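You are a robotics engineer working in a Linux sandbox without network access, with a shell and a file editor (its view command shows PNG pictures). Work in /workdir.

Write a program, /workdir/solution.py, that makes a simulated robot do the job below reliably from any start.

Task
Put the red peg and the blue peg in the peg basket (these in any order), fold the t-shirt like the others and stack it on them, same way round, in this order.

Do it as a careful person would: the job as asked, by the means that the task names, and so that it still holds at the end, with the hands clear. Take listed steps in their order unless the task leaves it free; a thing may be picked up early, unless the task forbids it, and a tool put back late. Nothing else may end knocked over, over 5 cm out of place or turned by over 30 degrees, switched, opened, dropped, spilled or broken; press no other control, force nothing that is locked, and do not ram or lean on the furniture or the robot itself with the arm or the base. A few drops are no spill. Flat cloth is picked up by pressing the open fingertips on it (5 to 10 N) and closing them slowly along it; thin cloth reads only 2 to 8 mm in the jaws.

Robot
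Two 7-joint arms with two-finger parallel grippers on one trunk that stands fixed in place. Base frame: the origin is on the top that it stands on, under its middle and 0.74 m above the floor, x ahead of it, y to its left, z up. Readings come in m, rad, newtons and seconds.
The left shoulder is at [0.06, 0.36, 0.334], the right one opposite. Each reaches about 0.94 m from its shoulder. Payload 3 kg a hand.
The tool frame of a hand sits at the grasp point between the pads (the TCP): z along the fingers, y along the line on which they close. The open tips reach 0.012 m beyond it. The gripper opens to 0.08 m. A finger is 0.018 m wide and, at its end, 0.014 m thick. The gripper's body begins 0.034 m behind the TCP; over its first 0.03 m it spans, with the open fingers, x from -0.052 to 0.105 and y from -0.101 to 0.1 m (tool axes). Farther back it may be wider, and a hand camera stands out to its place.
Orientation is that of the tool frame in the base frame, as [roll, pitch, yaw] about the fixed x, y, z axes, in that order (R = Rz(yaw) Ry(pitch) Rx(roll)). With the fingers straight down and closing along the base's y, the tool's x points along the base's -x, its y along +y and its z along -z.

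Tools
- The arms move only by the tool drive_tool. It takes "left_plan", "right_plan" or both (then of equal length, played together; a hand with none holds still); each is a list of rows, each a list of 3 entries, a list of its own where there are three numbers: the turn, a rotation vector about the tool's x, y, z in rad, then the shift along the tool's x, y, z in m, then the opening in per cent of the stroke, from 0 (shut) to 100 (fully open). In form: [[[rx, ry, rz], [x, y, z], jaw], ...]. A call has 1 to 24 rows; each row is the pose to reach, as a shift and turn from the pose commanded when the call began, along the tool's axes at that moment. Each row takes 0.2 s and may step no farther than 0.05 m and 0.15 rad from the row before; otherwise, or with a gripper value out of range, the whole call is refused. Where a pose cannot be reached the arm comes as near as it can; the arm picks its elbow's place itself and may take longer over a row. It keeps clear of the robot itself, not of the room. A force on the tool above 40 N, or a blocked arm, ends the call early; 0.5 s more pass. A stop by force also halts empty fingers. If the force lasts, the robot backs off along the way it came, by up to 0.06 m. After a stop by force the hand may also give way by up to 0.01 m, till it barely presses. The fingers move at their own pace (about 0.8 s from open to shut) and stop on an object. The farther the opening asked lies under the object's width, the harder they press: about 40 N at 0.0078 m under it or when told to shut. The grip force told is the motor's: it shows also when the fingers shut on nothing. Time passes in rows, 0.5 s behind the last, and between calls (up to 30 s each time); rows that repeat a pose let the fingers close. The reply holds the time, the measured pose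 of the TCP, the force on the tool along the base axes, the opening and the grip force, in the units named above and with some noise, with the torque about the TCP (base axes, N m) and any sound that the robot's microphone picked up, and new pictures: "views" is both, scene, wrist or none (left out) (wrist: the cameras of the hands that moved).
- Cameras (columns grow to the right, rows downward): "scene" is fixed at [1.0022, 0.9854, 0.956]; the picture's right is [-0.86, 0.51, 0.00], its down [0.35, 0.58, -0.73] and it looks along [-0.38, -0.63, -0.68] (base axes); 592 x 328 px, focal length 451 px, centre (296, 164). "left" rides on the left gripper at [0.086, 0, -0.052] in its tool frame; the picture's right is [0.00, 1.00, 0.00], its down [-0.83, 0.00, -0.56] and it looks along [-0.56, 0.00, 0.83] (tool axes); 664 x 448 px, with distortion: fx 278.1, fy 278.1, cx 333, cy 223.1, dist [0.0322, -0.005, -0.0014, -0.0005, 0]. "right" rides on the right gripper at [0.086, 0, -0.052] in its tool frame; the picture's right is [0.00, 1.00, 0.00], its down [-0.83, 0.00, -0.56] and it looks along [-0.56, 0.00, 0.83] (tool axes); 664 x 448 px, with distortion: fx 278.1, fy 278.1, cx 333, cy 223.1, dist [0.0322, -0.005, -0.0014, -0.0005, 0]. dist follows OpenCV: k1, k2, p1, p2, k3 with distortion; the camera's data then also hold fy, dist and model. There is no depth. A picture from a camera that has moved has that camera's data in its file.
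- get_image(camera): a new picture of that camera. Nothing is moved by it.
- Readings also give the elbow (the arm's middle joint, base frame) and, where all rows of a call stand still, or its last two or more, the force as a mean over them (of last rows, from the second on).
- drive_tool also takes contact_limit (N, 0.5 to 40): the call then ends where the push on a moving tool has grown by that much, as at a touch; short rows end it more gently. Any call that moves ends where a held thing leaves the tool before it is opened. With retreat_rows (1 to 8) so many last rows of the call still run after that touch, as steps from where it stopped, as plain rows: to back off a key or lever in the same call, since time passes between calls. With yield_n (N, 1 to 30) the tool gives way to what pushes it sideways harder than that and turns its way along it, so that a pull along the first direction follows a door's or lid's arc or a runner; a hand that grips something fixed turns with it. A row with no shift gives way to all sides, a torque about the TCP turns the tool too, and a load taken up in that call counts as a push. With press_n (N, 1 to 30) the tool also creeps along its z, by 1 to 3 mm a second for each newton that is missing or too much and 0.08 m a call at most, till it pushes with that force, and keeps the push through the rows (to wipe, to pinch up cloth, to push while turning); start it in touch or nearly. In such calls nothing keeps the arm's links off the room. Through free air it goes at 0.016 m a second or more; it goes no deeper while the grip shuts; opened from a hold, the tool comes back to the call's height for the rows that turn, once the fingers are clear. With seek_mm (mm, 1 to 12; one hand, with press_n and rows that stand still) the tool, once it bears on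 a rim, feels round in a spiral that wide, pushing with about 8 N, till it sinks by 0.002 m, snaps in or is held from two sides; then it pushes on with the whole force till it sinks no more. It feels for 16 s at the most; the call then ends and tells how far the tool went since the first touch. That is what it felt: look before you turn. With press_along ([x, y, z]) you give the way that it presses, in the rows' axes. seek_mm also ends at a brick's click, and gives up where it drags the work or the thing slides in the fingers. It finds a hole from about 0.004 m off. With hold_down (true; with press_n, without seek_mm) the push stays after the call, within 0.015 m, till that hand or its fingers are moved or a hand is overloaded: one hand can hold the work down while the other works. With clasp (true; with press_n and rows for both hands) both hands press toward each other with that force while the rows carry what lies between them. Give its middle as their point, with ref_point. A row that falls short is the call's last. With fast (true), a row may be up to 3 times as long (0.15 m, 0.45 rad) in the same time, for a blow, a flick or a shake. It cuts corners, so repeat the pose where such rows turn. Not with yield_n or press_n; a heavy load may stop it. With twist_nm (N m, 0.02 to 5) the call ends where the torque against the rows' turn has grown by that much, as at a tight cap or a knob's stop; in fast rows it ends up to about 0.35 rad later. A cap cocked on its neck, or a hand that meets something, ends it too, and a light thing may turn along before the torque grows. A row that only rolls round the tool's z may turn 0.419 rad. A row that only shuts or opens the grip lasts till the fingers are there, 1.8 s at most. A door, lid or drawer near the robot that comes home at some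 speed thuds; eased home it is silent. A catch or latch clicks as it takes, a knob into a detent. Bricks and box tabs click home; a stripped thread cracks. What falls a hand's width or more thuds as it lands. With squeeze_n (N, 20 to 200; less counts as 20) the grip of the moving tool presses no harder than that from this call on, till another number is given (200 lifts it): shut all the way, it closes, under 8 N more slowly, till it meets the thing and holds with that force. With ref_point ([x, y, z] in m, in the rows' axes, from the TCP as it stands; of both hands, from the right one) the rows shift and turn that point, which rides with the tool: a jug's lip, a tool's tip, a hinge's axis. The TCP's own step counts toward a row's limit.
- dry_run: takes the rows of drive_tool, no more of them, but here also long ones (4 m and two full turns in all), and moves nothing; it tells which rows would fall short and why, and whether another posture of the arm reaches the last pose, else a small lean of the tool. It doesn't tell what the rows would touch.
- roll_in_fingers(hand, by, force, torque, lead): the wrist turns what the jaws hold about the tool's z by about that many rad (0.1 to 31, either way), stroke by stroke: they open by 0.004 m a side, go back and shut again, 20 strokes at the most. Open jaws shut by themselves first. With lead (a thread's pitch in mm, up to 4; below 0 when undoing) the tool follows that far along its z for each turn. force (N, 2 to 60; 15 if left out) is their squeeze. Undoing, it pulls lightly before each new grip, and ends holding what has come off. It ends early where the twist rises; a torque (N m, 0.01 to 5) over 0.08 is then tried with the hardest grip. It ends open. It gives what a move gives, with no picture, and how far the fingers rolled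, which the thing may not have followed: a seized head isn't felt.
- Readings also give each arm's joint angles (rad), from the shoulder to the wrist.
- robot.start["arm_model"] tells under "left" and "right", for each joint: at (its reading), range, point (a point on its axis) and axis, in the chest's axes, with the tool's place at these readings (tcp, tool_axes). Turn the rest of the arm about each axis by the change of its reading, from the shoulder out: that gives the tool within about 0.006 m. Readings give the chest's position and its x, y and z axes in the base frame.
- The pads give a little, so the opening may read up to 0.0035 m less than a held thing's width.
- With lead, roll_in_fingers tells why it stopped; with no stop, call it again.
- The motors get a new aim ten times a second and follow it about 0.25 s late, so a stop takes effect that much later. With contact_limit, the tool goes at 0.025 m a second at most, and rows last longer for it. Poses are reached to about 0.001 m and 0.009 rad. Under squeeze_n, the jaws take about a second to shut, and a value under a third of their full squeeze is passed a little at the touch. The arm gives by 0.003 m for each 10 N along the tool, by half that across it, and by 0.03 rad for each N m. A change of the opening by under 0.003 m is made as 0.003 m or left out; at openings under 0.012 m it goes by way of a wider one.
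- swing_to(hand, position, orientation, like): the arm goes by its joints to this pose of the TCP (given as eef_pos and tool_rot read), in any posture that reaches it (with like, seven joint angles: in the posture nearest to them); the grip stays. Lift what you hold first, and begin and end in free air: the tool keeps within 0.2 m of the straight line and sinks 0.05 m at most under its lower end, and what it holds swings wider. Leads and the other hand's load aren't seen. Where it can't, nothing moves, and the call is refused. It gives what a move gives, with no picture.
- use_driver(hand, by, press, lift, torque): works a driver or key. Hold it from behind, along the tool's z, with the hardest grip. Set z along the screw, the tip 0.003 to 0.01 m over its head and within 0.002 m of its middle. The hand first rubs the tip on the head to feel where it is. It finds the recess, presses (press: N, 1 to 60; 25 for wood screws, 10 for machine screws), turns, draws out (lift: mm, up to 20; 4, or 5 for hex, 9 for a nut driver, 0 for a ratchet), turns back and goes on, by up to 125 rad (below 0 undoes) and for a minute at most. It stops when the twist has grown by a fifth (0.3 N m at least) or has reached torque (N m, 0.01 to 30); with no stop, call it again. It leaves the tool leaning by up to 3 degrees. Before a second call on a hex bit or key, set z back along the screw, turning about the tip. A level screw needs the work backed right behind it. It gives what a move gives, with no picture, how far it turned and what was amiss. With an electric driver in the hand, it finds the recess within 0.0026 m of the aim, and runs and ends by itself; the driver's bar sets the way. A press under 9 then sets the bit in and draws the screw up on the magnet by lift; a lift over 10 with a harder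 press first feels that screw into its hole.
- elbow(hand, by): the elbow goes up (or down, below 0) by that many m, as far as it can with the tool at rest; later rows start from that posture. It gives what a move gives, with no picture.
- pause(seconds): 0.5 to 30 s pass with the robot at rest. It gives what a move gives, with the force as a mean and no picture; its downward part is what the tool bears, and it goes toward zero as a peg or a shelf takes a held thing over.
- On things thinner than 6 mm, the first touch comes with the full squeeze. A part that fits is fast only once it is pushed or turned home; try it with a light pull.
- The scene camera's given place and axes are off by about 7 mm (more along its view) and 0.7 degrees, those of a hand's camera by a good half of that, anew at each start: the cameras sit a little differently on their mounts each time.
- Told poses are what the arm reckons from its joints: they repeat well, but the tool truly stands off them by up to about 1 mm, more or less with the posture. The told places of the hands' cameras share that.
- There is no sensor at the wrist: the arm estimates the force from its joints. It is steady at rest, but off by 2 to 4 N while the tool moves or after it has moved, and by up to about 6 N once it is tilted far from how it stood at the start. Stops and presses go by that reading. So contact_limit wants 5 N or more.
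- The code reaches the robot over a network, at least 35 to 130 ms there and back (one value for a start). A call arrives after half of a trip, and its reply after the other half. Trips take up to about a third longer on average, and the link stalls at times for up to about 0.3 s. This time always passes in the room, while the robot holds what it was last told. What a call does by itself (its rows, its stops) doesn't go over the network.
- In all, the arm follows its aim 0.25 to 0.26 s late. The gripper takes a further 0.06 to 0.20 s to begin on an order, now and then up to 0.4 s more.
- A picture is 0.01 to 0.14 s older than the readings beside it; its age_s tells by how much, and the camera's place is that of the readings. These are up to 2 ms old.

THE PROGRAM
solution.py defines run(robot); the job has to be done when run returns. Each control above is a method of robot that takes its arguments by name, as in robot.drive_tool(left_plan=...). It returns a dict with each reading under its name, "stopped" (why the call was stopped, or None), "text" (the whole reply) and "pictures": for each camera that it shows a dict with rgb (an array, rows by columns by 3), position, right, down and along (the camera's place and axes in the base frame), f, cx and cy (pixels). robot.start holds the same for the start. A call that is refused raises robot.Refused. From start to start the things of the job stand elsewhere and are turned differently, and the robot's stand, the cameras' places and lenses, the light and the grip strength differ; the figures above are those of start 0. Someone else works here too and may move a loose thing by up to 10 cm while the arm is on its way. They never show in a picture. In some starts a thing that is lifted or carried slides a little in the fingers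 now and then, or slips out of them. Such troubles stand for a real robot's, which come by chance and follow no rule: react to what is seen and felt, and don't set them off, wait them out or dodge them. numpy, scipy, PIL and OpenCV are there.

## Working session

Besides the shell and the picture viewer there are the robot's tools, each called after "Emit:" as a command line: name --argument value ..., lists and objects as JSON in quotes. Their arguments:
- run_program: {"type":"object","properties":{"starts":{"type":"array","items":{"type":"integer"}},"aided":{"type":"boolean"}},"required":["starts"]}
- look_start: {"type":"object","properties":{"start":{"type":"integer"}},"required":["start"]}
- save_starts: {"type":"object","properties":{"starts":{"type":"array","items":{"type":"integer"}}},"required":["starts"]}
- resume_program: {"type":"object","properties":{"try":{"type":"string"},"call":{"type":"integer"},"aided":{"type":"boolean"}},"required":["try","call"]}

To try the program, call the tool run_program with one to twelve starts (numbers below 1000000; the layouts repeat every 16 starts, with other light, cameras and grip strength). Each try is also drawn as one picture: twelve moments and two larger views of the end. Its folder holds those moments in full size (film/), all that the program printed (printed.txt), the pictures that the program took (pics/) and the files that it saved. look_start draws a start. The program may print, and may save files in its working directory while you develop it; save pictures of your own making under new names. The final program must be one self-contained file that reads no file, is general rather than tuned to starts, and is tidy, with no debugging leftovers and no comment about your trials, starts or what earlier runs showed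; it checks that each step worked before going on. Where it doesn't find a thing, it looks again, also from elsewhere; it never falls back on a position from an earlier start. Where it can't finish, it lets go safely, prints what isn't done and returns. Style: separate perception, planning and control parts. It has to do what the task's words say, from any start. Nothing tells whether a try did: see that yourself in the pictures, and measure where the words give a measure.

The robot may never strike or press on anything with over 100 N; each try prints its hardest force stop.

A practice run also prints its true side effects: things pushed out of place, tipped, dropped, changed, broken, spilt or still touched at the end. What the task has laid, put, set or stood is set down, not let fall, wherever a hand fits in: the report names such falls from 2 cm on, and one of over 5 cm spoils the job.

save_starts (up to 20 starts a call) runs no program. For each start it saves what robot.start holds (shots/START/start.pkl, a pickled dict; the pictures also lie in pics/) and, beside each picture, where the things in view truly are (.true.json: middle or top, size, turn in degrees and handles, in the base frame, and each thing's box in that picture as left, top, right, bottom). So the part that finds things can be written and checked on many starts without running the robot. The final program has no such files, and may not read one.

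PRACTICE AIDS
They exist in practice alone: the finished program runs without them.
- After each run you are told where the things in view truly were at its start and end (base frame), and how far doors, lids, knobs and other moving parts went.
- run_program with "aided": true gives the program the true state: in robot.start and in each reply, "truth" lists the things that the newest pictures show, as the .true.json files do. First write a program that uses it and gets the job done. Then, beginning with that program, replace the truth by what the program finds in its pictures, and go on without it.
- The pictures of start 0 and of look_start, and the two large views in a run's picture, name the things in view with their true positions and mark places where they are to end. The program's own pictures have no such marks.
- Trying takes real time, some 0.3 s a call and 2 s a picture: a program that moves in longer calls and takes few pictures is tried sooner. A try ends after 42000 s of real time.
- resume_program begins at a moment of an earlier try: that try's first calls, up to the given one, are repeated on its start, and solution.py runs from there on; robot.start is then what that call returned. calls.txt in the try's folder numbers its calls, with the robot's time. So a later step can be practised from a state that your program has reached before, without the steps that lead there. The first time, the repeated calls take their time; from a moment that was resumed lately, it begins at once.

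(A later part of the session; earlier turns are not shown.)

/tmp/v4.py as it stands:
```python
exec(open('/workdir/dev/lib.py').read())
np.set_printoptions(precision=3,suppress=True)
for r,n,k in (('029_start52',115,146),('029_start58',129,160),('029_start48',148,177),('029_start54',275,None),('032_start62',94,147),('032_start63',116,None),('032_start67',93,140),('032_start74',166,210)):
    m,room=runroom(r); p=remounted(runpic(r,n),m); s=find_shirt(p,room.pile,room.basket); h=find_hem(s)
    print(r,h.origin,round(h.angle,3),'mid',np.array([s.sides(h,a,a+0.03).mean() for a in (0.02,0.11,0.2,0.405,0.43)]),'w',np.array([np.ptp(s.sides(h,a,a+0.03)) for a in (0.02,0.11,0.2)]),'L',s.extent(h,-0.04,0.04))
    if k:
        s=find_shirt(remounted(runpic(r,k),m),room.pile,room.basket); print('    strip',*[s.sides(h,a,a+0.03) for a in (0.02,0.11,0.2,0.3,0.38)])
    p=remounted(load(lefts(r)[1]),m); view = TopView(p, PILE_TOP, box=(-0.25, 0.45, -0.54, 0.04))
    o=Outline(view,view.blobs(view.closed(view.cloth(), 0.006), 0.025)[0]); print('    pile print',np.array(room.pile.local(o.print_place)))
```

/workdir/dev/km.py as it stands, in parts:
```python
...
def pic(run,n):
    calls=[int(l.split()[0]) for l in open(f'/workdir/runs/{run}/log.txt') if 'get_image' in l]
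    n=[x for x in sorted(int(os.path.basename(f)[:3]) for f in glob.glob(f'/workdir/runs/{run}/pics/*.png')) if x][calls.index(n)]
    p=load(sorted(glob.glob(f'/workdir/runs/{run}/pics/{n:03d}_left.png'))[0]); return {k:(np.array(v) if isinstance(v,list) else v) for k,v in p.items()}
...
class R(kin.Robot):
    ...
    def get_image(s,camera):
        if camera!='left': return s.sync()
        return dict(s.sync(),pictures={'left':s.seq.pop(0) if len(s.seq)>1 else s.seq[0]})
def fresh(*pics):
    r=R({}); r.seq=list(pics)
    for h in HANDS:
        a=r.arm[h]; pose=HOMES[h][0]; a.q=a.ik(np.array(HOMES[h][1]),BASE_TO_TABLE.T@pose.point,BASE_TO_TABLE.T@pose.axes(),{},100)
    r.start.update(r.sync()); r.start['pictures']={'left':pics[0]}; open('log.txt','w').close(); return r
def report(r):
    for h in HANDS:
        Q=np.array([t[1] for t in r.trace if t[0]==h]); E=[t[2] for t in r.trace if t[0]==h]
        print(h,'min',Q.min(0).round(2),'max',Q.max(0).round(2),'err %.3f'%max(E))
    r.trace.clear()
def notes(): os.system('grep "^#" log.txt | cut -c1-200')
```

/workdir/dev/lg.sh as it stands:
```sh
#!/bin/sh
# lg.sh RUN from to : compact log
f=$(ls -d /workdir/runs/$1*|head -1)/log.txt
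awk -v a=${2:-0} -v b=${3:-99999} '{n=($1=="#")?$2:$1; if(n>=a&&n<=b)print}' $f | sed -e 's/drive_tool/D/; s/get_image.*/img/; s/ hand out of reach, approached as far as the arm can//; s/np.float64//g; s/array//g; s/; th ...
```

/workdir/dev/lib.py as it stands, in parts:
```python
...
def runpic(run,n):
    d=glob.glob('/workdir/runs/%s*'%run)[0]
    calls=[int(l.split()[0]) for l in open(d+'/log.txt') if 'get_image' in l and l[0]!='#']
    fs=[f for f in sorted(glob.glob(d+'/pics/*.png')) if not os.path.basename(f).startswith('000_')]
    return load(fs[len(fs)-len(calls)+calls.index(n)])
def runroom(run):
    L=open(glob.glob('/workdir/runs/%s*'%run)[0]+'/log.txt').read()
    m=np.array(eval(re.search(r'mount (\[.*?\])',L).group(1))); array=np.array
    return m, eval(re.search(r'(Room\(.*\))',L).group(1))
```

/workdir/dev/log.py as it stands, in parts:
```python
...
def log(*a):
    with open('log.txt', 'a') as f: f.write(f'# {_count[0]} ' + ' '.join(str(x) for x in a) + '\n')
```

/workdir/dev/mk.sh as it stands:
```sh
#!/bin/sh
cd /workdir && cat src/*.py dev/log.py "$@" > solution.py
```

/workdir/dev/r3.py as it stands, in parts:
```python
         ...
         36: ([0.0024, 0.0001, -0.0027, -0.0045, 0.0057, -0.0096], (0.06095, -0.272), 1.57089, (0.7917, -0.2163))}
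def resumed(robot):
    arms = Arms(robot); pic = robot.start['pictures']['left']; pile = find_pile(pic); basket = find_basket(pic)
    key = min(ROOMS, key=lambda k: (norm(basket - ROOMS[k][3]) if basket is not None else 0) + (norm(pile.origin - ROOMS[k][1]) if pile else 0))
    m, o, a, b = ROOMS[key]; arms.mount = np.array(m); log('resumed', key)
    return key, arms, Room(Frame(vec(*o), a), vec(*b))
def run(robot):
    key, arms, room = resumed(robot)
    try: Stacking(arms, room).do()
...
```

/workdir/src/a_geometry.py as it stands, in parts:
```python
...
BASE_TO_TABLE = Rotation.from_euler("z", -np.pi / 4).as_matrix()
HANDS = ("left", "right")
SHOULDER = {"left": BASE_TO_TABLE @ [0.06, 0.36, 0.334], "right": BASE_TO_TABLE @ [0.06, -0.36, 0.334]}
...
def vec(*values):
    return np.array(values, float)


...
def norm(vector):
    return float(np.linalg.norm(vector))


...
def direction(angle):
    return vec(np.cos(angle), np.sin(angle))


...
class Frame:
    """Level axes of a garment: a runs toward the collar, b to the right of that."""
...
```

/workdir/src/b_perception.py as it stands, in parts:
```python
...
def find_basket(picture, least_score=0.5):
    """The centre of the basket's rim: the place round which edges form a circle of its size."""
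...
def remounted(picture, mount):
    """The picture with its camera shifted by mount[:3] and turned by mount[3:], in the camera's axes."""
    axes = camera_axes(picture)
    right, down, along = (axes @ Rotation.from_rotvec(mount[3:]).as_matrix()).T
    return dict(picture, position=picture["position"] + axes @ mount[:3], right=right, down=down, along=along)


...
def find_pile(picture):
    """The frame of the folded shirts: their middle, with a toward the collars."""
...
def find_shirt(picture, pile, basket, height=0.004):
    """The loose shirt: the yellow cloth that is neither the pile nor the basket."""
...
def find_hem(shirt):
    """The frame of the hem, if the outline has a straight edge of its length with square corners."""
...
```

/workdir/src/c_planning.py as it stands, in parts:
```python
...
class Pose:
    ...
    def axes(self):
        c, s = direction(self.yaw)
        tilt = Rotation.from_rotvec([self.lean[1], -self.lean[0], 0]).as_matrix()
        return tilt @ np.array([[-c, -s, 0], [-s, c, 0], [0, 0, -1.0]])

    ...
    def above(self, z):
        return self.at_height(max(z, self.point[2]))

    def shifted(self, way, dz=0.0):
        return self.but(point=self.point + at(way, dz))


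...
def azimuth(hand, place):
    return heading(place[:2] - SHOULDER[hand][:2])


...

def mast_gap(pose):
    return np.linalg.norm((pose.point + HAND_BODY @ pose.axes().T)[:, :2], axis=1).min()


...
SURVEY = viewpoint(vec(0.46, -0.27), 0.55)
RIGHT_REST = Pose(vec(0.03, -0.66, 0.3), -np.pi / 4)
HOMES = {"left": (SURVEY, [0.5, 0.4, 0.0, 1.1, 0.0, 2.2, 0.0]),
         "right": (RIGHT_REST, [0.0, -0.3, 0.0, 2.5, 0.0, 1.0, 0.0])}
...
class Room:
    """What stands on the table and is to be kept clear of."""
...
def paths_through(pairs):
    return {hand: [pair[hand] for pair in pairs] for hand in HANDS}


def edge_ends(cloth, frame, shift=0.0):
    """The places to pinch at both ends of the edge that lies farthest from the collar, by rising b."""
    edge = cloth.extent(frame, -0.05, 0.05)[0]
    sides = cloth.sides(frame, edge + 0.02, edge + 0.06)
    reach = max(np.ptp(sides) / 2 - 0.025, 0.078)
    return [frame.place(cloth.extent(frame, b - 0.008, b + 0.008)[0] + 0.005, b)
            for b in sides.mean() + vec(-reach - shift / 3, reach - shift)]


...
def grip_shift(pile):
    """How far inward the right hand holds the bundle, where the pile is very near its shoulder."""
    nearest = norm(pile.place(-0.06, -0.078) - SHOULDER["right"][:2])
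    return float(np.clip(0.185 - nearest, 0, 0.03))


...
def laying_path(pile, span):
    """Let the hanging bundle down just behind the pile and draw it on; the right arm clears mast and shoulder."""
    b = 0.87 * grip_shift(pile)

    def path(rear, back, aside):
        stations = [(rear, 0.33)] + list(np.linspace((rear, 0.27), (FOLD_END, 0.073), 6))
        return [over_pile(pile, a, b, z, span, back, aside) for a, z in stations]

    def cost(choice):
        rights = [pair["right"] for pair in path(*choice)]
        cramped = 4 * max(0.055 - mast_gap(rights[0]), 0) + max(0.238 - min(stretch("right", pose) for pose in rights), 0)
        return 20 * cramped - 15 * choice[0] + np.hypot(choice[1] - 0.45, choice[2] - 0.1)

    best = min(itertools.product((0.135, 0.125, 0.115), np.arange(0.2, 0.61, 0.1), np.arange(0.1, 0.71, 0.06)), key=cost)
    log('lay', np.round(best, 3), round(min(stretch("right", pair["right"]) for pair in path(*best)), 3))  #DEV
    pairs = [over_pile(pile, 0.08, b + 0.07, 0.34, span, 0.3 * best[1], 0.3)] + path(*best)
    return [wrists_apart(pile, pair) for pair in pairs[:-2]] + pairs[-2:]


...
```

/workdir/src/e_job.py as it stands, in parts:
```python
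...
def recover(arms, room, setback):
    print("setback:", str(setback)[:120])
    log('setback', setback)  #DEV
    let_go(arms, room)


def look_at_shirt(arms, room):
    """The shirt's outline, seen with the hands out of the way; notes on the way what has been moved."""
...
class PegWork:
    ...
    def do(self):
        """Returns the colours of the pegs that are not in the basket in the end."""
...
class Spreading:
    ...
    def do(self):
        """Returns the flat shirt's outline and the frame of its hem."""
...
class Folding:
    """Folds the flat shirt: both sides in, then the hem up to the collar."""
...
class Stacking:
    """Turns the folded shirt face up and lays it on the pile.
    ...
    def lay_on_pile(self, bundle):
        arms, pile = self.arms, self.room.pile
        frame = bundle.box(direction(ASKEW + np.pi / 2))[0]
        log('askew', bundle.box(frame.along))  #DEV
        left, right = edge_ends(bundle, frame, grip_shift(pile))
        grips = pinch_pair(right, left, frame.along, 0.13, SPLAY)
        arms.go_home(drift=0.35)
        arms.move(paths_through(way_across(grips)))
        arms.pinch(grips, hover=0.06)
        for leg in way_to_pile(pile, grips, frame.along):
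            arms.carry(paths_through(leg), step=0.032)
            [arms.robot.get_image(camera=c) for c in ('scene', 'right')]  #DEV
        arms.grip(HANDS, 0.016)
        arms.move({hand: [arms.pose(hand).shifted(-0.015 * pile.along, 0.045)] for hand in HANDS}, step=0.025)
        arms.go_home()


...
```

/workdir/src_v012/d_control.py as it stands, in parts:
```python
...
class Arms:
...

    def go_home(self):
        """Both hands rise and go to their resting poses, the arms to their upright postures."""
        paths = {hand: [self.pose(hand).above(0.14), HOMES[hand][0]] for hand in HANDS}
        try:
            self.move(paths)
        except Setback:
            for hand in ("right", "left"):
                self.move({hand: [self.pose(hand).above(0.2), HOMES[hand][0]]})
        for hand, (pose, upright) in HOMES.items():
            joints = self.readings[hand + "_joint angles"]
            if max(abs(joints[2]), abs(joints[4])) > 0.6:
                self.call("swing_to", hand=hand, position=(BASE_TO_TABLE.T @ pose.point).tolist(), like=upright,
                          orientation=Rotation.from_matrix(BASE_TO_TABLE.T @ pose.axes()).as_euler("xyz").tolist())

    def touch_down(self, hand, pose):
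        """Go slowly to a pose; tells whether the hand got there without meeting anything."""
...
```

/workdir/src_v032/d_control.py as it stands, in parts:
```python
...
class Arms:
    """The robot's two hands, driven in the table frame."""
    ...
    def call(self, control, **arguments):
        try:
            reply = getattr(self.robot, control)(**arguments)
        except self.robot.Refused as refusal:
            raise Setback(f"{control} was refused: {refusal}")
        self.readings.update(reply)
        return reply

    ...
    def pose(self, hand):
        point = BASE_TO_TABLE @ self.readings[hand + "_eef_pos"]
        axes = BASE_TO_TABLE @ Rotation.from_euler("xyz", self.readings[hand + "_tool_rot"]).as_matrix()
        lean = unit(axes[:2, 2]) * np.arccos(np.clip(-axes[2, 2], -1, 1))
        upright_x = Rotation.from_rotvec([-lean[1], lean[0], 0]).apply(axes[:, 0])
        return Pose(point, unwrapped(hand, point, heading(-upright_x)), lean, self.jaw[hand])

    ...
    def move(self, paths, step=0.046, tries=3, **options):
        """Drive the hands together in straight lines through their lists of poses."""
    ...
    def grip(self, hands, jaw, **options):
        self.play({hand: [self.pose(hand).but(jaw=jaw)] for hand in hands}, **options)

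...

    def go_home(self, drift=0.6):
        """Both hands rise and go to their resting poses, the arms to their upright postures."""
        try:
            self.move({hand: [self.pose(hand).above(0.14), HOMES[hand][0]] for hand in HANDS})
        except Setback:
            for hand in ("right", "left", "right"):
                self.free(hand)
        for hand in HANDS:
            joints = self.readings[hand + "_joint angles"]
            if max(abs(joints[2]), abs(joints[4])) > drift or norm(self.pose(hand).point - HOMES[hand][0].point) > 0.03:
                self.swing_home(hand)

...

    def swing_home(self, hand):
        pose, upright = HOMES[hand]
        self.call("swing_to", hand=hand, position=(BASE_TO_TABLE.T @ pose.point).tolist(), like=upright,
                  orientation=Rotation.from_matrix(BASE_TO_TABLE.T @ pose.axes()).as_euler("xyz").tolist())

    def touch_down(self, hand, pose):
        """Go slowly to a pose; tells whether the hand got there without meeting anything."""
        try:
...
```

```bash
cd /workdir && sed -i "s#glob.glob(d+'/pics/\*.png')) if not os.path.basename(f).startswith('000_')\]#glob.glob(d+'/pics/*left.png')) if not os.path.basename(f).startswith('000_')]#" dev/lib.py && python3 /tmp/v4.py
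```

```text
029_start52 [ 0.449 -0.448] 1.583 mid [ 0.    -0.001 -0.002  0.005 -0.008] w [0.346 0.346 0.347] L [0.002 0.45 ]
    strip [-0.107  0.099] [-0.11   0.106] [-0.107  0.106] [-0.097  0.101] [-0.112  0.116]
    pile print [-0.065 -0.004]
029_start58 [ 0.448 -0.449] 1.582 mid [-0.     0.     0.001 -0.005 -0.01 ] w [0.351 0.35  0.35 ] L [0.001 0.455]
    strip [-0.108  0.118] [-0.109  0.115] [-0.108  0.108] [-0.106  0.099] [-0.116  0.098]
    pile print [-0.065 -0.006]
029_start48 [ 0.468 -0.448] 1.607 mid [ 0.001 -0.     0.001  0.005  0.003] w [0.342 0.346 0.346] L [0.003 0.448]
    strip [-0.104  0.125] [-0.107  0.119] [-0.111  0.111] [-0.115  0.103] [-0.124  0.105]
    pile print [-0.065 -0.003]
029_start54 [ 0.449 -0.454] 1.55 mid [-0.001  0.     0.003 -0.012  0.001] w [0.346 0.344 0.342] L [0.005 0.449]
    pile print [-0.063 -0.003]
032_start62 [ 0.471 -0.463] 1.581 mid [-0.001 -0.    -0.    -0.012 -0.015] w [0.337 0.34  0.342] L [0.001 0.458]
    strip [-0.093  0.091] [-0.096  0.11 ] [-0.091  0.128] [-0.074  0.136] [-0.055  0.129]
    pile print [-0.066 -0.004]
032_start63 [ 0.447 -0.446] 1.571 mid [ 0.002 -0.    -0.002  0.005  0.004] w [0.342 0.35  0.35 ] L [0.002 0.455]
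    pile print [-0.064 -0.005]
032_start67 [ 0.449 -0.45 ] 1.57 mid [-0.001  0.    -0.001 -0.001 -0.002] w [0.34  0.346 0.348] L [0.004 0.464]
    strip [-0.082  0.102] [-0.095  0.113] [-0.093  0.121] [-0.085  0.118] [-0.091  0.109]
    pile print [-0.067 -0.003]
032_start74 [ 0.442 -0.456] 1.592 mid [ 0.002 -0.001 -0.002  0.005  0.001] w [0.342 0.344 0.344] L [0.006 0.456]
    strip [-0.066  0.097] [-0.086  0.101] [-0.095  0.104] [-0.081  0.109] [-0.064  0.096]
    pile print [-0.063 -0.007]
```

```bash
cd /workdir && python3 - <<'EOF'
def sub(path, old, new, count=1):
    s=open(path).read(); assert old in s, (path, old); open(path,'w').write(s.replace(old,new,count))
A,B,C,D,E=['src/'+n for n in ('a_geometry.py','b_perception.py','c_planning.py','d_control.py','e_job.py')]
sub(C,'vec(-reach - shift / 3, reach - shift)','vec(-reach, reach - shift)')
sub(C,'0.185 - nearest, 0, 0.03','0.185 - nearest, 0, 0.022')
sub(C,'b = 0.87 * grip_shift(pile)','b = 0.85 * grip_shift(pile) - 0.003')
EOF
cat > dev/rooms.py <<'EOF'
# writes dev/rooms_.py: known rooms for resumes, keyed by the times of the pictures
import glob,re,os
out=[]
for d in sorted(glob.glob('/workdir/runs/0*')):
    if not os.path.exists(d+'/log.txt') or int(os.path.basename(d)[:3])<29: continue
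    L=open(d+'/log.txt').read(); m=re.search(r'mount (\[.*?\])',L); r=re.search(r'(Room\(.*\))',L)
    if m and r: out.append((os.path.basename(d),m.group(1),r.group(1).replace('array','np.array'),[float(x) for x in re.findall(r'get_image t=([\d.]+)',L)]))
open('/workdir/dev/rooms_.py','w').write('ROOMS = [\n'+''.join(f'({n!r},{m},{r},{t}),\n' for n,m,r,t in out)+''']
def resumed(robot):
    arms = Arms(robot); pic = robot.start['pictures']['left']; pile = find_pile(pic); basket = find_basket(pic); t = robot.start['time_s']
    n, m, room, _ = min(ROOMS, key=lambda r: (norm(basket - r[2].basket) if basket is not None else 0) + (norm(pile.origin - r[2].pile.origin) if pile else 0) + 0.01 * min(1, min(abs(t - x) for x in r[3])))
    arms.mount = np.array(m); log('resumed', n, t); log('mount', m); log(room)
    return n, arms, room
''')
EOF
cat > dev/r5.py <<'EOF'
def run(robot):
    key, arms, room = resumed(robot)
    try:
        shirt = find_shirt(remounted(robot.start['pictures']['left'], arms.mount), room.pile, room.basket)
        if shirt.area > 0.12: Folding(arms, room).do(shirt, find_hem(shirt))
        Stacking(arms, room).do()
    except Setback as s:
        arms.robot.get_image(camera='scene'); recover(arms, room, s); look_at_shirt(arms, room)
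EOF
python3 dev/rooms.py; sh dev/mk.sh; cat > /tmp/t2.py <<'EOF'
exec(open('/workdir/dev/km.py').read())
R_='029_start52'
r=fresh(*[pic(R_,n) for n in (115,115,135,135,146,159,161,163,176,161)])
arms=Arms(r); arms.mount=np.array([-0.0049,-0.0006,-0.0044,-0.0009,-0.0011,-0.0045]); room=Room(Frame(vec(0.06,-0.272),1.5708),vec(0.7895,-0.2157))
shirt=look_at_shirt(arms,room); hem=find_hem(shirt)
try: Folding(arms,room).do(shirt,hem)
except Setback as e: print(e)
report(r)
Stacking(arms,room).do(); report(r); notes()
EOF
python3 /tmp/t2.py 2>&1 | tail -30
```

```text
# 2 misfit 0.042 area 0.163 length 0.547 None
# 2 edges [0.173, 0.171, 0.239]
# 2 side 1 left cuff [0.341 0.242] (np.float64(-1.56), array([0., 0.]))
# 12 edges [0.173, 0.171, 0.239]
# 12 side 1 left cuff [0.341 0.242] (np.float64(-1.56), array([0., 0.]))
# 22 edges [0.096, 0.106, 0.111]
# 22 edges [0.169, 0.174, 0.213]
# 22 side -1 left cuff [ 0.329 -0.212] (np.float64(-1.56), array([ 0.  , -0.15]))
# 22 side -1 right corner [ 0.033 -0.169] (np.float64(1.58), array([-0.,  0.]))
# 36 edges [0.169, 0.174, 0.213]
# 36 side -1 left cuff [ 0.329 -0.212] (np.float64(-1.56), array([ 0.  , -0.15]))
# 36 side -1 right corner [ 0.033 -0.169] (np.float64(1.58), array([-0.,  0.]))
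# 47 edges [0.107, 0.107, 0.103]
# 59 bundle (Frame(origin=array([ 0.43800497, -0.19231834]), angle=np.float64(1.5707565125366)), np.float64(0.23136381021926286), np.float64(0.25197528906999966)) 0.877
# 75 askew (Frame(origin=array([ 0.46891332, -0.20408711]), angle=np.float64(0.7723823630438496)), np.float64(0.24041650221575686), np.float64(0.2569477172724597))
# 84 lay [0.135 0.4   0.64 ] 0.243
# 95 stacked (array([ 0.00399984, -0.00142743]), np.float64(0.003000005066394834))
the bundle is not of the others' size
left min [-1.88 -0.68 -2.86  0.62 -2.86 -0.58 -2.09] max [2.29 1.25 1.98 3.01 0.87 2.19 2.08] err 0.630
right min [-0.08 -0.4  -0.63  1.77 -0.26  0.29 -1.84] max [1.09 0.78 0.14 2.64 0.25 0.98 0.19] err 0.000
left min [-0.36 -0.59 -0.94  1.12 -1.25  0.06 -2.48] max [1.24 0.88 0.76 2.89 1.25 2.2  1.8 ] err 0.000
right min [-0.08 -0.78 -0.65  1.52 -0.27  0.31 -2.54] max [1.32 0.9  0.37 2.93 0.67 1.77 1.35] err 0.000
```

```bash
cd /workdir && cat > /tmp/t2.py <<'EOF'
exec(open('/workdir/dev/km.py').read())
R_='029_start52'
r=fresh(*[pic(R_,n) for n in (115,125,135,146,159,161,163,176,161)])
arms=Arms(r); arms.mount=np.array([-0.0049,-0.0006,-0.0044,-0.0009,-0.0011,-0.0045]); room=Room(Frame(vec(0.06,-0.272),1.5708),vec(0.7895,-0.2157))
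shirt=look_at_shirt(arms,room); hem=find_hem(shirt)
try: Folding(arms,room).do(shirt,hem)
except Setback as e: print(e)
report(r)
os.system('grep -v "^#" log.txt | sed "s/drive_tool//; s/F\[[^]]*\]//g" | cut -c1-200 | tail -27')
EOF
python3 /tmp/t2.py 2>&1 | tail -30; sh dev/lg.sh 029_start52 136 159 230 | sed 's/F\[[^]]*\]//g' | grep -v img
```

```text
18  t=0.0 l:[0.584,-0.418,0.013] y-1.56 o3.0  q[0.4,0.9,-0.0,1.6,0.0,0.7,-0.4] r:[0.03,-0.66,0.3] y-0.79 o80.0  q[-0.1,-0.3,-0.1,2.5,-0.0,1.0,-0.2]
19  t=0.0 l:[0.469,-0.424,0.026] y-1.56 o3.0  q[0.5,0.8,-0.0,1.7,0.0,0.6,-0.3] r:[0.03,-0.66,0.3] y-0.79 o80.0  q[-0.1,-0.3,-0.1,2.5,-0.0,1.0,-0.2]
20  t=0.0 l:[0.469,-0.424,0.026] y-1.56 o16.0  q[0.5,0.8,-0.0,1.7,0.0,0.6,-0.3] r:[0.03,-0.66,0.3] y-0.79 o80.0  q[-0.1,-0.3,-0.1,2.5,-0.0,1.0,-0.2]
21  t=0.0 l:[0.46,-0.312,0.459] y-1.57 o80.0  q[0.6,0.4,-0.1,1.1,-0.1,2.2,-0.3] r:[0.03,-0.66,0.3] y-0.79 o80.0  q[-0.1,-0.3,-0.1,2.5,-0.0,1.0,-0.2]
22 get_image t=0.0 l:[0.46,-0.312,0.459] y-1.57 o80.0  q[0.6,0.4,-0.1,1.1,-0.1,2.2,-0.3] r:[0.03,-0.66,0.3] y-0.79 o80.0  q[-0.1,-0.3,-0.1,2.5,-0.0,1.0,-0.2]
23  t=0.0 l:[0.238,-0.122,0.043] y-1.56 o28.0  q[0.9,0.3,-0.2,2.7,-1.7,-0.1,1.6] r:[0.284,-0.417,0.043] y1.58 o28.0  q[0.4,0.5,0.1,2.3,-0.1,0.4,-1.7]
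24  t=0.0 l:[0.238,-0.122,0.025] y-1.56 o28.0  q[0.8,0.4,-0.0,2.6,-2.0,-0.0,1.9] r:[0.284,-0.417,0.024] y1.58 o28.0  q[0.4,0.5,0.1,2.3,-0.1,0.3,-1.7]
25  t=0.0 l:[0.238,-0.122,0.02] y-1.56 o28.0  q[0.7,0.4,-0.0,2.6,-2.0,-0.0,1.9] r:[0.284,-0.417,0.019] y1.58 o28.0  q[0.4,0.5,0.1,2.3,-0.1,0.3,-1.7]
26  t=0.0 l:[0.238,-0.122,0.016] y-1.56 o28.0  q[0.7,0.4,0.0,2.6,-2.0,-0.0,2.0] r:[0.284,-0.417,0.015] y1.58 o28.0  q[0.4,0.5,0.1,2.3,-0.1,0.3,-1.7]
27  t=0.0 l:[0.238,-0.122,0.013] y-1.56 o28.0  q[0.7,0.4,0.0,2.6,-2.1,0.0,2.0] r:[0.284,-0.417,0.013] y1.58 o28.0  q[0.4,0.5,0.1,2.3,-0.1,0.3,-1.7]
28  t=0.0 l:[0.238,-0.122,0.013] y-1.56 o3.0  q[0.7,0.4,0.0,2.6,-2.1,0.0,2.0] r:[0.284,-0.417,0.013] y1.58 o3.0  q[0.4,0.5,0.1,2.3,-0.1,0.3,-1.7]
29  t=0.0 l:[0.454,-0.119,0.026] y-1.56 o3.0  q[0.1,0.3,0.2,2.8,-0.0,-0.2,-0.5] r:[0.428,-0.424,0.026] y1.58 o3.0  q[0.5,0.8,0.1,1.8,-0.1,0.6,-1.7]
30  t=0.0 l:[0.454,-0.119,0.026] y-1.56 o16.0  q[0.1,0.3,0.2,2.8,-0.0,-0.2,-0.5] r:[0.428,-0.424,0.026] y1.58 o16.0  q[0.5,0.8,0.1,1.8,-0.1,0.6,-1.7]
31  t=0.0 l:[0.46,-0.312,0.459] y-1.57 o80.0  q[-1.9,-0.6,2.0,1.1,0.2,2.2,-0.6] r:[0.03,-0.66,0.3] y-0.79 o80.0  q[0.1,-0.3,-0.3,2.5,-0.1,1.0,-0.1]
32 swing_to t=0.0 l:[0.46,-0.312,0.459] y-1.57 o80.0  q[0.5,0.4,0.0,1.1,-0.2,2.2,-0.3] r:[0.03,-0.66,0.3] y-0.79 o80.0  q[0.1,-0.3,-0.3,2.5,-0.1,1.0,-0.1]
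33 get_image t=0.0 l:[0.46,-0.312,0.459] y-1.57 o80.0  q[0.5,0.4,0.0,1.1,-0.2,2.2,-0.3] r:[0.03,-0.66,0.3] y-0.79 o80.0  q[0.1,-0.3,-0.3,2.5,-0.1,1.0,-0.1]
34  t=0.0 l:[0.523,-0.45,0.044] y-3.08 o40.0  q[0.3,0.9,0.2,1.5,-0.3,0.9,-1.7] r:[0.367,-0.459,0.044] y0.06 o40.0  q[0.5,0.6,0.1,2.0,0.1,0.6,-0.4]
35  t=0.0 l:[0.523,-0.45,0.026] y-3.08 o40.0  q[0.3,0.9,0.2,1.4,-0.3,0.9,-1.7] r:[0.367,-0.459,0.026] y0.06 o40.0  q[0.5,0.7,0.1,2.0,0.1,0.5,-0.4]
36  t=0.0 l:[0.523,-0.45,0.021] y-3.08 o40.0  q[0.3,1.0,0.2,1.4,-0.3,0.9,-1.7] r:[0.367,-0.459,0.021] y0.06 o40.0  q[0.5,0.7,0.1,2.0,0.1,0.5,-0.4]
37  t=0.0 l:[0.523,-0.45,0.017] y-3.08 o40.0  q[0.3,1.0,0.2,1.4,-0.3,0.8,-1.7] r:[0.367,-0.459,0.017] y0.06 o40.0  q[0.5,0.7,0.1,2.0,0.1,0.5,-0.4]
38  t=0.0 l:[0.523,-0.45,0.014] y-3.08 o40.0  q[0.3,1.0,0.2,1.4,-0.3,0.8,-1.7] r:[0.367,-0.459,0.014] y0.06 o40.0  q[0.5,0.7,0.1,2.0,0.1,0.5,-0.4]
39  t=0.0 l:[0.523,-0.45,0.014] y-3.08 o3.0  q[0.3,1.0,0.2,1.4,-0.3,0.8,-1.7] r:[0.367,-0.459,0.014] y0.06 o3.0  q[0.5,0.7,0.1,2.0,0.1,0.5,-0.4]
40  t=0.0 l:[0.525,-0.57,0.02] y-3.08 o3.0  q[0.4,1.3,0.2,0.9,-0.3,0.8,-1.7] r:[0.369,-0.579,0.02] y0.06 o3.0  q[0.4,0.8,-0.0,1.8,0.0,0.6,-0.5]
41  t=0.0 l:[0.527,-0.141,0.036] y-3.08 o3.0  q[0.0,0.3,0.1,2.6,-0.3,0.2,-1.9] r:[0.371,-0.143,0.036] y0.06 o3.0  q[0.9,0.6,0.1,2.0,-0.1,0.5,0.3]
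42  t=0.0 l:[0.527,-0.141,0.036] y-3.08 o16.0  q[0.0,0.3,0.1,2.6,-0.3,0.2,-1.9] r:[0.371,-0.143,0.036] y0.06 o16.0  q[0.9,0.6,0.1,2.0,-0.1,0.5,0.3]
43  t=0.0 l:[0.46,-0.312,0.459] y-1.57 o80.0  q[0.2,0.5,0.5,1.1,-0.3,2.2,-0.2] r:[0.03,-0.66,0.3] y-0.79 o80.0  q[0.3,-0.3,-0.4,2.5,-0.2,1.0,-0.1]
44 get_image t=0.0 l:[0.46,-0.312,0.459] y-1.57 o80.0  q[0.2,0.5,0.5,1.1,-0.3,2.2,-0.2] r:[0.03,-0.66,0.3] y-0.79 o80.0  q[0.3,-0.3,-0.4,2.5,-0.2,1.0,-0.1]
the bundle is not of the others' size
left min [-1.9  -0.65 -0.21  0.93 -2.05 -0.17 -2.09] max [0.89 1.25 2.03 3.01 0.78 2.19 2.  ] err 0.000
right min [-0.08 -0.37 -0.44  1.77 -0.17  0.3  -1.78] max [0.94 0.78 0.14 2.65 0.09 0.97 0.28] err 0.000
136 D t=259.6 l:[0.239,-0.122,0.044] y-1.56 o27.9  q[1.4,0.3,-0.6,2.9,-0.8,-0.2,0.9] r:[0.284,-0.417,0.042] y1.59 o28.4  q[0.7,0.5,-0.2,2.3,0.2,0.4,-2.0]
137 D t=260.8 l:[0.238,-0.122,0.025] y-1.56 o27.9  q[1.4,0.4,-0.6,2.9,-0.8,-0.3,0.9] r:[0.284,-0.417,0.025] y1.59 o28.4  q[0.7,0.5,-0.2,2.3,0.2,0.3,-2.0]
138 D t=261.6 l:[0.237,-0.123,0.02] y-1.56 o27.9  q[1.4,0.4,-0.6,2.8,-0.8,-0.3,0.9] r:[0.283,-0.418,0.019] y1.59 o28.4  q[0.7,0.5,-0.1,2.3,0.2,0.3,-2.0]
139 D t=262.3 l:[0.238,-0.122,0.018] y-1.55 o27.7  q[1.4,0.4,-0.6,2.8,-0.8,-0.3,0.9] r:[0.285,-0.417,0.016] y1.58 o28.4  q[0.7,0.5,-0.1,2.3,0.2,0.3,-2.0]
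140 D t=263.1 l:[0.238,-0.122,0.017] y-1.56 o27.7  q[1.4,0.4,-0.6,2.9,-0.7,-0.3,0.9] r:[0.285,-0.418,0.015] y1.59 o28.4  q[0.7,0.5,-0.1,2.3,0.2,0.3,-2.0]
141 D t=264.3 l:[0.237,-0.123,0.019] y-1.56 o3.2  q[1.4,0.4,-0.6,2.9,-0.7,-0.3,0.9] r:[0.284,-0.418,0.015] y1.59 o2.5  q[0.7,0.5,-0.1,2.3,0.2,0.3,-2.0]
142 D t=266.5 l:[0.414,-0.119,0.019] y-1.56 o3.2  q[0.6,0.4,-0.3,2.8,-0.9,-0.3,0.4] r:[0.39,-0.425,0.021] y1.59 o2.5  q[0.7,0.7,-0.2,1.9,0.2,0.5,-1.9]
143 D t=268.8 l:[0.414,-0.119,0.021] y-1.55 o16.0  q[0.6,0.4,-0.3,2.8,-0.9,-0.3,0.4] r:[0.39,-0.424,0.02] y1.59 o16.4  q[0.7,0.7,-0.2,1.9,0.2,0.5,-1.9]
144 D t=276.4 l:[0.46,-0.31,0.454] y-1.57 o79.9  q[-1.9,-0.6,2.0,1.2,0.2,2.2,-0.6] r:[0.03,-0.66,0.3] y-0.78 o79.7  q[0.4,-0.3,-0.6,2.5,-0.2,1.0,-0.0]
145 swing_to t=281.0 l:[0.46,-0.311,0.459] y-1.57 o79.9  q[0.4,0.4,0.2,1.1,-0.2,2.2,-0.2] r:[0.03,-0.66,0.3] y-0.78 o79.7  q[0.4,-0.3,-0.6,2.5,-0.2,1.0,-0.0]
# 146 edges [[-0.107, 0.101], [-0.107, 0.106], [-0.103, 0.107]]
147 D t=286.2 l:[0.525,-0.45,0.044] y-3.09 o39.9  q[0.1,1.0,0.5,1.4,-0.6,1.0,-1.5] r:[0.368,-0.461,0.045] y0.06 o39.6  q[0.7,0.6,-0.2,2.0,0.3,0.6,-0.6]
148 D t=287.4 l:[0.523,-0.45,0.026] y-3.09 o39.9  q[0.0,1.0,0.5,1.4,-0.6,0.9,-1.5] r:[0.367,-0.458,0.025] y0.06 o39.6  q[0.7,0.7,-0.2,2.0,0.4,0.6,-0.6]
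149 D t=288.2 l:[0.523,-0.45,0.02] y-3.08 o39.9  q[0.0,1.0,0.6,1.4,-0.6,1.0,-1.5] r:[0.368,-0.459,0.021] y0.06 o39.6  q[0.7,0.7,-0.2,2.0,0.4,0.6,-0.6]
150 D t=288.9 l:[0.523,-0.45,0.017] y-3.09 o40.0  q[0.0,1.1,0.6,1.4,-0.7,0.9,-1.5] r:[0.368,-0.46,0.018] y0.06 o39.8  q[0.7,0.7,-0.2,1.9,0.4,0.6,-0.6]
151 D t=289.7 l:[0.524,-0.45,0.016] y-3.09 o40.0  q[0.0,1.1,0.6,1.4,-0.6,0.9,-1.5] r:[0.367,-0.459,0.015] y0.06 o39.6  q[0.7,0.7,-0.2,1.9,0.4,0.5,-0.6]
152 D t=290.9 l:[0.523,-0.451,0.016] y-3.08 o3.2  q[0.0,1.1,0.6,1.4,-0.6,0.9,-1.5] r:[0.367,-0.459,0.017] y0.06 o4.1  q[0.7,0.7,-0.2,1.9,0.4,0.6,-0.6]
153 D t=293.3 l:[0.526,-0.519,0.017] y-3.08 o3.1  q[0.0,1.3,0.8,1.1,-0.9,1.0,-1.5] r:[0.367,-0.528,0.016] y0.05 o3.6  q[0.7,0.8,-0.2,1.9,0.3,0.5,-0.6]
154 D t=297.9 l:[0.526,-0.111,0.032] y-3.08 o3.1  q[-0.9,0.6,0.8,2.6,-1.2,0.4,-1.3] r:[0.369,-0.114,0.033] y0.06 o3.5  q[1.2,0.7,-0.1,2.0,0.2,0.5,0.1]
155 D t=298.9 l:[0.526,-0.111,0.032] y-3.08 o16.1  q[-0.9,0.6,0.8,2.6,-1.2,0.4,-1.3] r:[0.369,-0.114,0.033] y0.06 o15.5  q[1.2,0.7,-0.1,2.0,0.2,0.5,0.1]
156 D t=303.1 l:[0.46,-0.313,0.458] y-1.58 o79.7  q[-1.9,-0.7,2.0,1.1,0.3,2.2,-0.6] r:[0.028,-0.659,0.301] y-0.79 o79.9  q[0.6,-0.4,-0.8,2.5,-0.4,1.0,0.1]
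157 swing_to t=307.6 l:[0.46,-0.312,0.459] y-1.57 o79.7  q[0.4,0.4,0.2,1.1,-0.2,2.2,-0.2] r:[0.029,-0.659,0.301] y-0.79 o79.9  q[0.6,-0.4,-0.8,2.5,-0.4,1.0,0.1]
158 swing_to t=309.5 l:[0.46,-0.312,0.459] y-1.57 o79.7  q[0.4,0.4,0.2,1.1,-0.2,2.2,-0.2] r:[0.03,-0.66,0.3] y-0.78 o79.9  q[-0.1,-0.3,-0.1,2.5,-0.0,1.0,-0.2]
# 159 bundle (Frame(origin=([ 0.43800497, -0.19231834]), angle=(1.5707565125366)), (0.23136381021926286), (0.25197528906999966)) 0.877
```

```bash
cd /workdir && python3 - <<'EOF'
def sub(path, old, new, count=1):
    s=open(path).read(); assert old in s, (path, old); open(path,'w').write(s.replace(old,new,count))
A,B,C,D,E=['src/'+n for n in ('a_geometry.py','b_perception.py','c_planning.py','d_control.py','e_job.py')]
s=open(D).read()
i=s.index('    def go_home'); j=s.index('    def swing_home')
s=s[:i]+'''    def go_home(self):
        """Both hands rise and go to their resting poses, the right one first, and the elbows go up."""
        left, right = self.pose("left").above(0.14), self.pose("right").above(0.14)
        try:
            self.move({"left": [left, roomy("left", left), SURVEY], "right": [right, RIGHT_REST]})
        except Setback:
            for hand in ("right", "left", "right"):
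                with contextlib.suppress(Setback):
                    self.move({hand: [roomy(hand, self.pose(hand).above(0.2)), HOMES[hand][0]]})
        for hand in HANDS:
            joints = self.readings[hand + "_joint angles"]
            if max(abs(joints[2]), abs(joints[4])) > 0.38 or norm(self.pose(hand).point - HOMES[hand][0].point) > 0.03:
                self.swing_home(hand)

'''+s[j:]
open(D,'w').write(s)
sub(E,'arms.go_home(drift=0.35)\n        arms.move(paths_through(way_across','arms.move(paths_through(way_across')
sub(C,'def mast_gap','''def roomy(hand, pose):
    """The pose, moved to a distance from the shoulder at which the arm rises without twisting."""
    radius = norm(pose.place - SHOULDER[hand][:2])
    return pose.shifted((np.clip(radius, 0.53, 0.75) - radius) * direction(azimuth(hand, pose.place)))


def mast_gap''')
EOF
sh dev/mk.sh; python3 /tmp/t2.py 2>&1 | tail -18 | cut -c1-190; sh dev/mk.sh dev/rooms_.py dev/r5.py; sed -n 129p runs/029_start58/calls.txt | cut -c1-150
```

```text
36 swing_to t=0.0 l:[0.46,-0.312,0.459] y-1.57 o80.0  q[0.5,0.4,0.0,1.1,-0.2,2.2,-0.3] r:[0.03,-0.66,0.3] y-0.79 o80.0  q[0.1,-0.3,-0.3,2.5,-0.1,1.0,-0.1]
37 get_image t=0.0 l:[0.46,-0.312,0.459] y-1.57 o80.0  q[0.5,0.4,0.0,1.1,-0.2,2.2,-0.3] r:[0.03,-0.66,0.3] y-0.79 o80.0  q[0.1,-0.3,-0.3,2.5,-0.1,1.0,-0.1]
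38  t=0.0 l:[0.523,-0.45,0.044] y-3.08 o40.0  q[0.3,0.9,0.2,1.5,-0.3,0.9,-1.7] r:[0.367,-0.459,0.044] y0.06 o40.0  q[0.5,0.6,0.0,2.0,0.1,0.6,-0.4]
39  t=0.0 l:[0.523,-0.45,0.026] y-3.08 o40.0  q[0.3,0.9,0.2,1.4,-0.3,0.9,-1.7] r:[0.367,-0.459,0.026] y0.06 o40.0  q[0.5,0.7,0.0,2.0,0.1,0.5,-0.4]
40  t=0.0 l:[0.523,-0.45,0.021] y-3.08 o40.0  q[0.3,1.0,0.2,1.4,-0.3,0.9,-1.7] r:[0.367,-0.459,0.021] y0.06 o40.0  q[0.5,0.7,0.0,2.0,0.1,0.5,-0.4]
41  t=0.0 l:[0.523,-0.45,0.017] y-3.08 o40.0  q[0.3,1.0,0.2,1.4,-0.3,0.8,-1.7] r:[0.367,-0.459,0.017] y0.06 o40.0  q[0.5,0.7,0.0,2.0,0.1,0.5,-0.4]
42  t=0.0 l:[0.523,-0.45,0.014] y-3.08 o40.0  q[0.3,1.0,0.2,1.4,-0.3,0.8,-1.7] r:[0.367,-0.459,0.014] y0.06 o40.0  q[0.5,0.7,0.0,2.0,0.1,0.5,-0.4]
43  t=0.0 l:[0.523,-0.45,0.014] y-3.08 o3.0  q[0.3,1.0,0.2,1.4,-0.3,0.8,-1.7] r:[0.367,-0.459,0.014] y0.06 o3.0  q[0.5,0.7,0.0,2.0,0.1,0.5,-0.4]
44  t=0.0 l:[0.525,-0.57,0.02] y-3.08 o3.0  q[0.4,1.3,0.2,0.9,-0.3,0.8,-1.7] r:[0.369,-0.579,0.02] y0.06 o3.0  q[0.4,0.8,-0.0,1.8,0.1,0.6,-0.5]
45  t=0.0 l:[0.527,-0.141,0.036] y-3.08 o3.0  q[0.0,0.3,0.1,2.6,-0.3,0.2,-1.9] r:[0.371,-0.143,0.036] y0.06 o3.0  q[1.0,0.6,0.1,2.0,-0.1,0.5,0.3]
46  t=0.0 l:[0.527,-0.141,0.036] y-3.08 o16.0  q[0.0,0.3,0.1,2.6,-0.3,0.2,-1.9] r:[0.371,-0.143,0.036] y0.06 o16.0  q[1.0,0.6,0.1,2.0,-0.1,0.5,0.3]
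47  t=0.0 l:[0.577,-0.219,0.14] y-3.08 o16.0  q[-0.1,0.2,0.3,2.3,-0.1,0.6,-2.0] r:[0.079,-0.586,0.277] y-0.66 o80.0  q[0.4,-0.4,-0.4,2.6,-0.2,0.9,0.0]
48  t=0.0 l:[0.46,-0.312,0.459] y-1.57 o80.0  q[0.3,0.4,0.3,1.1,-0.2,2.2,-0.2] r:[0.03,-0.66,0.3] y-0.79 o80.0  q[0.3,-0.3,-0.5,2.5,-0.2,1.0,-0.1]
49 swing_to t=0.0 l:[0.46,-0.312,0.459] y-1.57 o80.0  q[0.3,0.4,0.3,1.1,-0.2,2.2,-0.2] r:[0.03,-0.66,0.3] y-0.79 o80.0  q[-0.1,-0.3,-0.1,2.5,-0.0,1.0,-0.2]
50 get_image t=0.0 l:[0.46,-0.312,0.459] y-1.57 o80.0  q[0.3,0.4,0.3,1.1,-0.2,2.2,-0.2] r:[0.03,-0.66,0.3] y-0.79 o80.0  q[-0.1,-0.3,-0.1,2.5,-0.0,1.0,-0.2]
the bundle is not of the others' size
left min [-0.12 -0.31 -2.86  0.62 -2.86 -0.58 -2.09] max [2.1  1.27 0.33 3.01 0.21 2.18 2.08] err 0.565
right min [-0.08 -0.37 -0.47  1.77 -0.18  0.3  -1.78] max [0.96 0.78 0.14 2.65 0.11 0.98 0.27] err 0.000
129 258.0 s get_image
```

```bash
cd /workdir && grep -v "^#" /tmp/mock/log.txt | sed "s/drive_tool//; s/F\[[^]]*\]//g" | cut -c1-190 | sed -n '9,13p;22,36p'
```

```text
9  t=0.0 l:[0.406,-0.107,0.026] y-1.56 o3.0  q[0.5,0.3,-0.0,2.9,0.1,0.0,-0.4] r:[0.03,-0.66,0.3] y-0.79 o80.0  q[-0.1,-0.3,-0.1,2.5,-0.0,1.0,-0.2]
10  t=0.0 l:[0.406,-0.107,0.026] y-1.56 o16.0  q[0.5,0.3,-0.0,2.9,0.1,0.0,-0.4] r:[0.03,-0.66,0.3] y-0.79 o80.0  q[-0.1,-0.3,-0.1,2.5,-0.0,1.0,-0.2]
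11  t=0.0 l:[0.46,-0.312,0.459] y-1.57 o80.0  q[0.6,0.4,-0.1,1.1,-0.1,2.2,-0.3] r:[0.03,-0.66,0.3] y-0.79 o80.0  q[-0.1,-0.3,-0.1,2.5,-0.0,1.0,-0.2]
12 get_image t=0.0 l:[0.46,-0.312,0.459] y-1.57 o80.0  q[0.6,0.4,-0.1,1.1,-0.1,2.2,-0.3] r:[0.03,-0.66,0.3] y-0.79 o80.0  q[-0.1,-0.3,-0.1,2.5,-0.0,1.0,-0.2]
13  t=0.0 l:[0.584,-0.418,0.043] y-1.56 o28.0  q[0.4,0.8,-0.1,1.6,0.1,0.7,-0.5] r:[0.03,-0.66,0.3] y-0.79 o80.0  q[-0.1,-0.3,-0.1,2.5,-0.0,1.0,-0.2]
22 get_image t=0.0 l:[0.46,-0.312,0.459] y-1.57 o80.0  q[0.6,0.4,-0.1,1.1,-0.1,2.2,-0.3] r:[0.03,-0.66,0.3] y-0.79 o80.0  q[-0.1,-0.3,-0.1,2.5,-0.0,1.0,-0.2]
23  t=0.0 l:[0.238,-0.122,0.043] y-1.56 o28.0  q[1.0,0.3,-0.3,2.7,-1.7,-0.1,1.7] r:[0.284,-0.417,0.043] y1.58 o28.0  q[0.4,0.5,0.1,2.3,-0.1,0.4,-1.7]
24  t=0.0 l:[0.238,-0.122,0.025] y-1.56 o28.0  q[0.8,0.4,-0.1,2.6,-2.0,-0.0,2.0] r:[0.284,-0.417,0.024] y1.58 o28.0  q[0.4,0.5,0.1,2.3,-0.1,0.3,-1.7]
25  t=0.0 l:[0.238,-0.122,0.02] y-1.56 o28.0  q[0.8,0.4,-0.1,2.6,-2.0,-0.0,2.0] r:[0.284,-0.417,0.019] y1.58 o28.0  q[0.4,0.5,0.1,2.3,-0.1,0.3,-1.7]
26  t=0.0 l:[0.238,-0.122,0.016] y-1.56 o28.0  q[0.8,0.4,-0.0,2.6,-2.1,-0.0,2.0] r:[0.284,-0.417,0.015] y1.58 o28.0  q[0.4,0.5,0.1,2.3,-0.1,0.3,-1.7]
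27  t=0.0 l:[0.238,-0.122,0.013] y-1.56 o28.0  q[0.7,0.4,-0.0,2.6,-2.1,-0.0,2.1] r:[0.284,-0.417,0.013] y1.58 o28.0  q[0.4,0.5,0.1,2.3,-0.1,0.3,-1.7]
28  t=0.0 l:[0.238,-0.122,0.013] y-1.56 o3.0  q[0.7,0.4,-0.0,2.6,-2.1,-0.0,2.1] r:[0.284,-0.417,0.013] y1.58 o3.0  q[0.4,0.5,0.1,2.3,-0.1,0.3,-1.7]
29  t=0.0 l:[0.454,-0.119,0.026] y-1.56 o3.0  q[0.8,0.5,-0.7,2.6,-1.6,-0.4,1.0] r:[0.428,-0.424,0.026] y1.58 o3.0  q[0.5,0.8,0.1,1.8,-0.1,0.6,-1.7]
30  t=0.0 l:[0.454,-0.119,0.026] y-1.56 o16.0  q[0.8,0.5,-0.7,2.6,-1.6,-0.4,1.0] r:[0.428,-0.424,0.026] y1.58 o16.0  q[0.5,0.8,0.1,1.8,-0.1,0.6,-1.7]
31  t=0.0 l:[0.518,-0.225,0.135] y-1.58 o16.0  q[0.8,0.5,-0.7,2.0,-2.5,-0.6,2.1] r:[0.177,-0.573,0.241] y0.09 o80.0  q[0.3,-0.1,-0.2,2.4,-0.0,0.8,-0.7]
32  t=0.0 l:[0.06,-0.427,0.84] y-3.27 o80.0  q[1.5,1.3,-2.9,0.6,-1.8,-0.6,2.1] r:[0.03,-0.66,0.3] y-0.79 o80.0  q[0.1,-0.3,-0.3,2.5,-0.1,1.0,-0.1]
33  t=0.0 l:[0.06,-0.427,0.84] y-3.27 o80.0  q[1.5,1.3,-2.9,0.6,-1.8,-0.6,2.1] r:[0.03,-0.66,0.3] y-0.79 o80.0  q[0.1,-0.3,-0.3,2.5,-0.1,1.0,-0.1]
34  t=0.0 l:[0.242,-0.424,0.845] y-2.58 o80.0  q[1.7,0.6,-1.5,0.7,-2.6,-0.6,2.1] r:[0.03,-0.66,0.3] y-0.79 o80.0  q[0.1,-0.3,-0.3,2.5,-0.1,1.0,-0.1]
35  t=0.0 l:[0.242,-0.424,0.845] y-2.58 o80.0  q[1.7,0.6,-1.5,0.7,-2.6,-0.6,2.1] r:[0.03,-0.66,0.3] y-0.79 o80.0  q[0.1,-0.3,-0.3,2.5,-0.1,1.0,-0.1]
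36 swing_to t=0.0 l:[0.46,-0.312,0.459] y-1.57 o80.0  q[0.5,0.4,0.0,1.1,-0.2,2.2,-0.3] r:[0.03,-0.66,0.3] y-0.79 o80.0  q[0.1,-0.3,-0.3,2.5,-0.1,1.0,-0.1]
```

```bash
cd /workdir && python3 - <<'EOF'
D='src/d_control.py'
s=open(D).read()
i=s.index('    def go_home'); j=s.index('    def swing_home')
s=s[:i]+'''    def twist(self, hand):
        """How far the arm has turned its elbow or its wrist out of the upright plane."""
        joints = self.readings[hand + "_joint angles"]
        return max(abs(joints[2]), abs(joints[4]))

    def go_home(self):
        """Both hands rise and go to their resting poses, the right one first, and the elbows go up."""
        left, right = self.pose("left").above(0.14), self.pose("right").above(0.14)
        onward = [roomy("left", left), SURVEY] if self.twist("left") < 0.7 else [left.above(0.2)]
        try:
            self.move({"left": [left] + onward, "right": [right, RIGHT_REST]})
        except Setback:
            for hand in ("right", "left", "right"):
                with contextlib.suppress(Setback):
                    self.move({hand: [roomy(hand, self.pose(hand).above(0.2)), HOMES[hand][0]]})
        for hand in HANDS:
            if self.twist(hand) > 0.38 or norm(self.pose(hand).point - HOMES[hand][0].point) > 0.03:
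                self.swing_home(hand)

'''+s[j:]
s=s.replace('''        self.call("swing_to", hand=hand, position=(BASE_TO_TABLE.T @ pose.point).tolist(), like=upright,
                  orientation=Rotation.from_matrix(BASE_TO_TABLE.T @ pose.axes()).as_euler("xyz").tolist())
''','''        self.call("swing_to", hand=hand, position=(BASE_TO_TABLE.T @ pose.point).tolist(), like=upright,
                  orientation=Rotation.from_matrix(BASE_TO_TABLE.T @ pose.axes()).as_euler("xyz").tolist())
        if self.jaw[hand] != pose.jaw:
            self.grip([hand], pose.jaw)
''')
open(D,'w').write(s)
EOF
sh dev/mk.sh; python3 /tmp/t2.py 2>&1 | tail -2 | cut -c1-190; sh dev/mk.sh dev/rooms_.py dev/r5.py
```

```text
left min [-0.12 -0.31 -1.39  0.93 -2.59 -0.58 -2.09] max [1.61 1.25 0.33 3.01 0.21 2.18 2.08] err 0.024
right min [-0.08 -0.37 -0.44  1.77 -0.17  0.3  -1.78] max [0.94 0.78 0.14 2.65 0.09 0.97 0.28] err 0.000
```

Emit:
resume_program --try "029_start58" --call 129

```text
start 58: the program ran to its end; ended at 423 s after 95 calls; force stops 1, the hardest at 48 N; side effects: tee is still touched; picture: runs/033_start58/film.png
truly, at the start (base frame, m): red peg middle [0.763, 0.289, 0.018], turned 29.0 degrees; peg basket top [0.708, 0.425, 0.015], turned -146.0 degrees; blue peg middle [0.813, 0.323, 0.018], turned 38.0 degrees; yellow t-shirt middle [0.446, 0.119, 0.035], its own corners (two of the hem, then the upper outer ends) [[0.5, 0.059, 0.002], [0.434, 0.1, 0.001], [0.504, 0.201, 0.001], [0.438, 0.025, 0.003]], the middle of its top edge [0.419, 0.221, 0.002], 17% lying open; peg basket middle [0.708, 0.425, 0.033], turned -146.0 degrees; peg board middle [0.746, 0.368, 0.005], turned 34.0 degrees
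truly, at the end (base frame, m): red peg middle [0.72, 0.435, 0.023], turned 35.0 degrees; peg basket top [0.708, 0.428, 0.015], turned -147.0 degrees; blue peg middle [0.7, 0.421, 0.023], turned 34.0 degrees; yellow t-shirt middle [0.168, -0.19, 0.067], its own corners (two of the hem, then the upper outer ends) [[0.026, -0.205, 0.026], [0.152, -0.072, 0.06], [0.176, -0.132, 0.073], [0.087, -0.141, 0.058]], the middle of its top edge [0.091, -0.098, 0.053], 27% lying open; folded yellow t-shirt middle [0.167, -0.175, 0.041], turned 44.0 degrees; folded yellow t-shirt middle [0.159, -0.17, 0.02], turned 41.0 degrees; shirt board middle [0.161, -0.173, 0.005], turned 43.0 degrees
```

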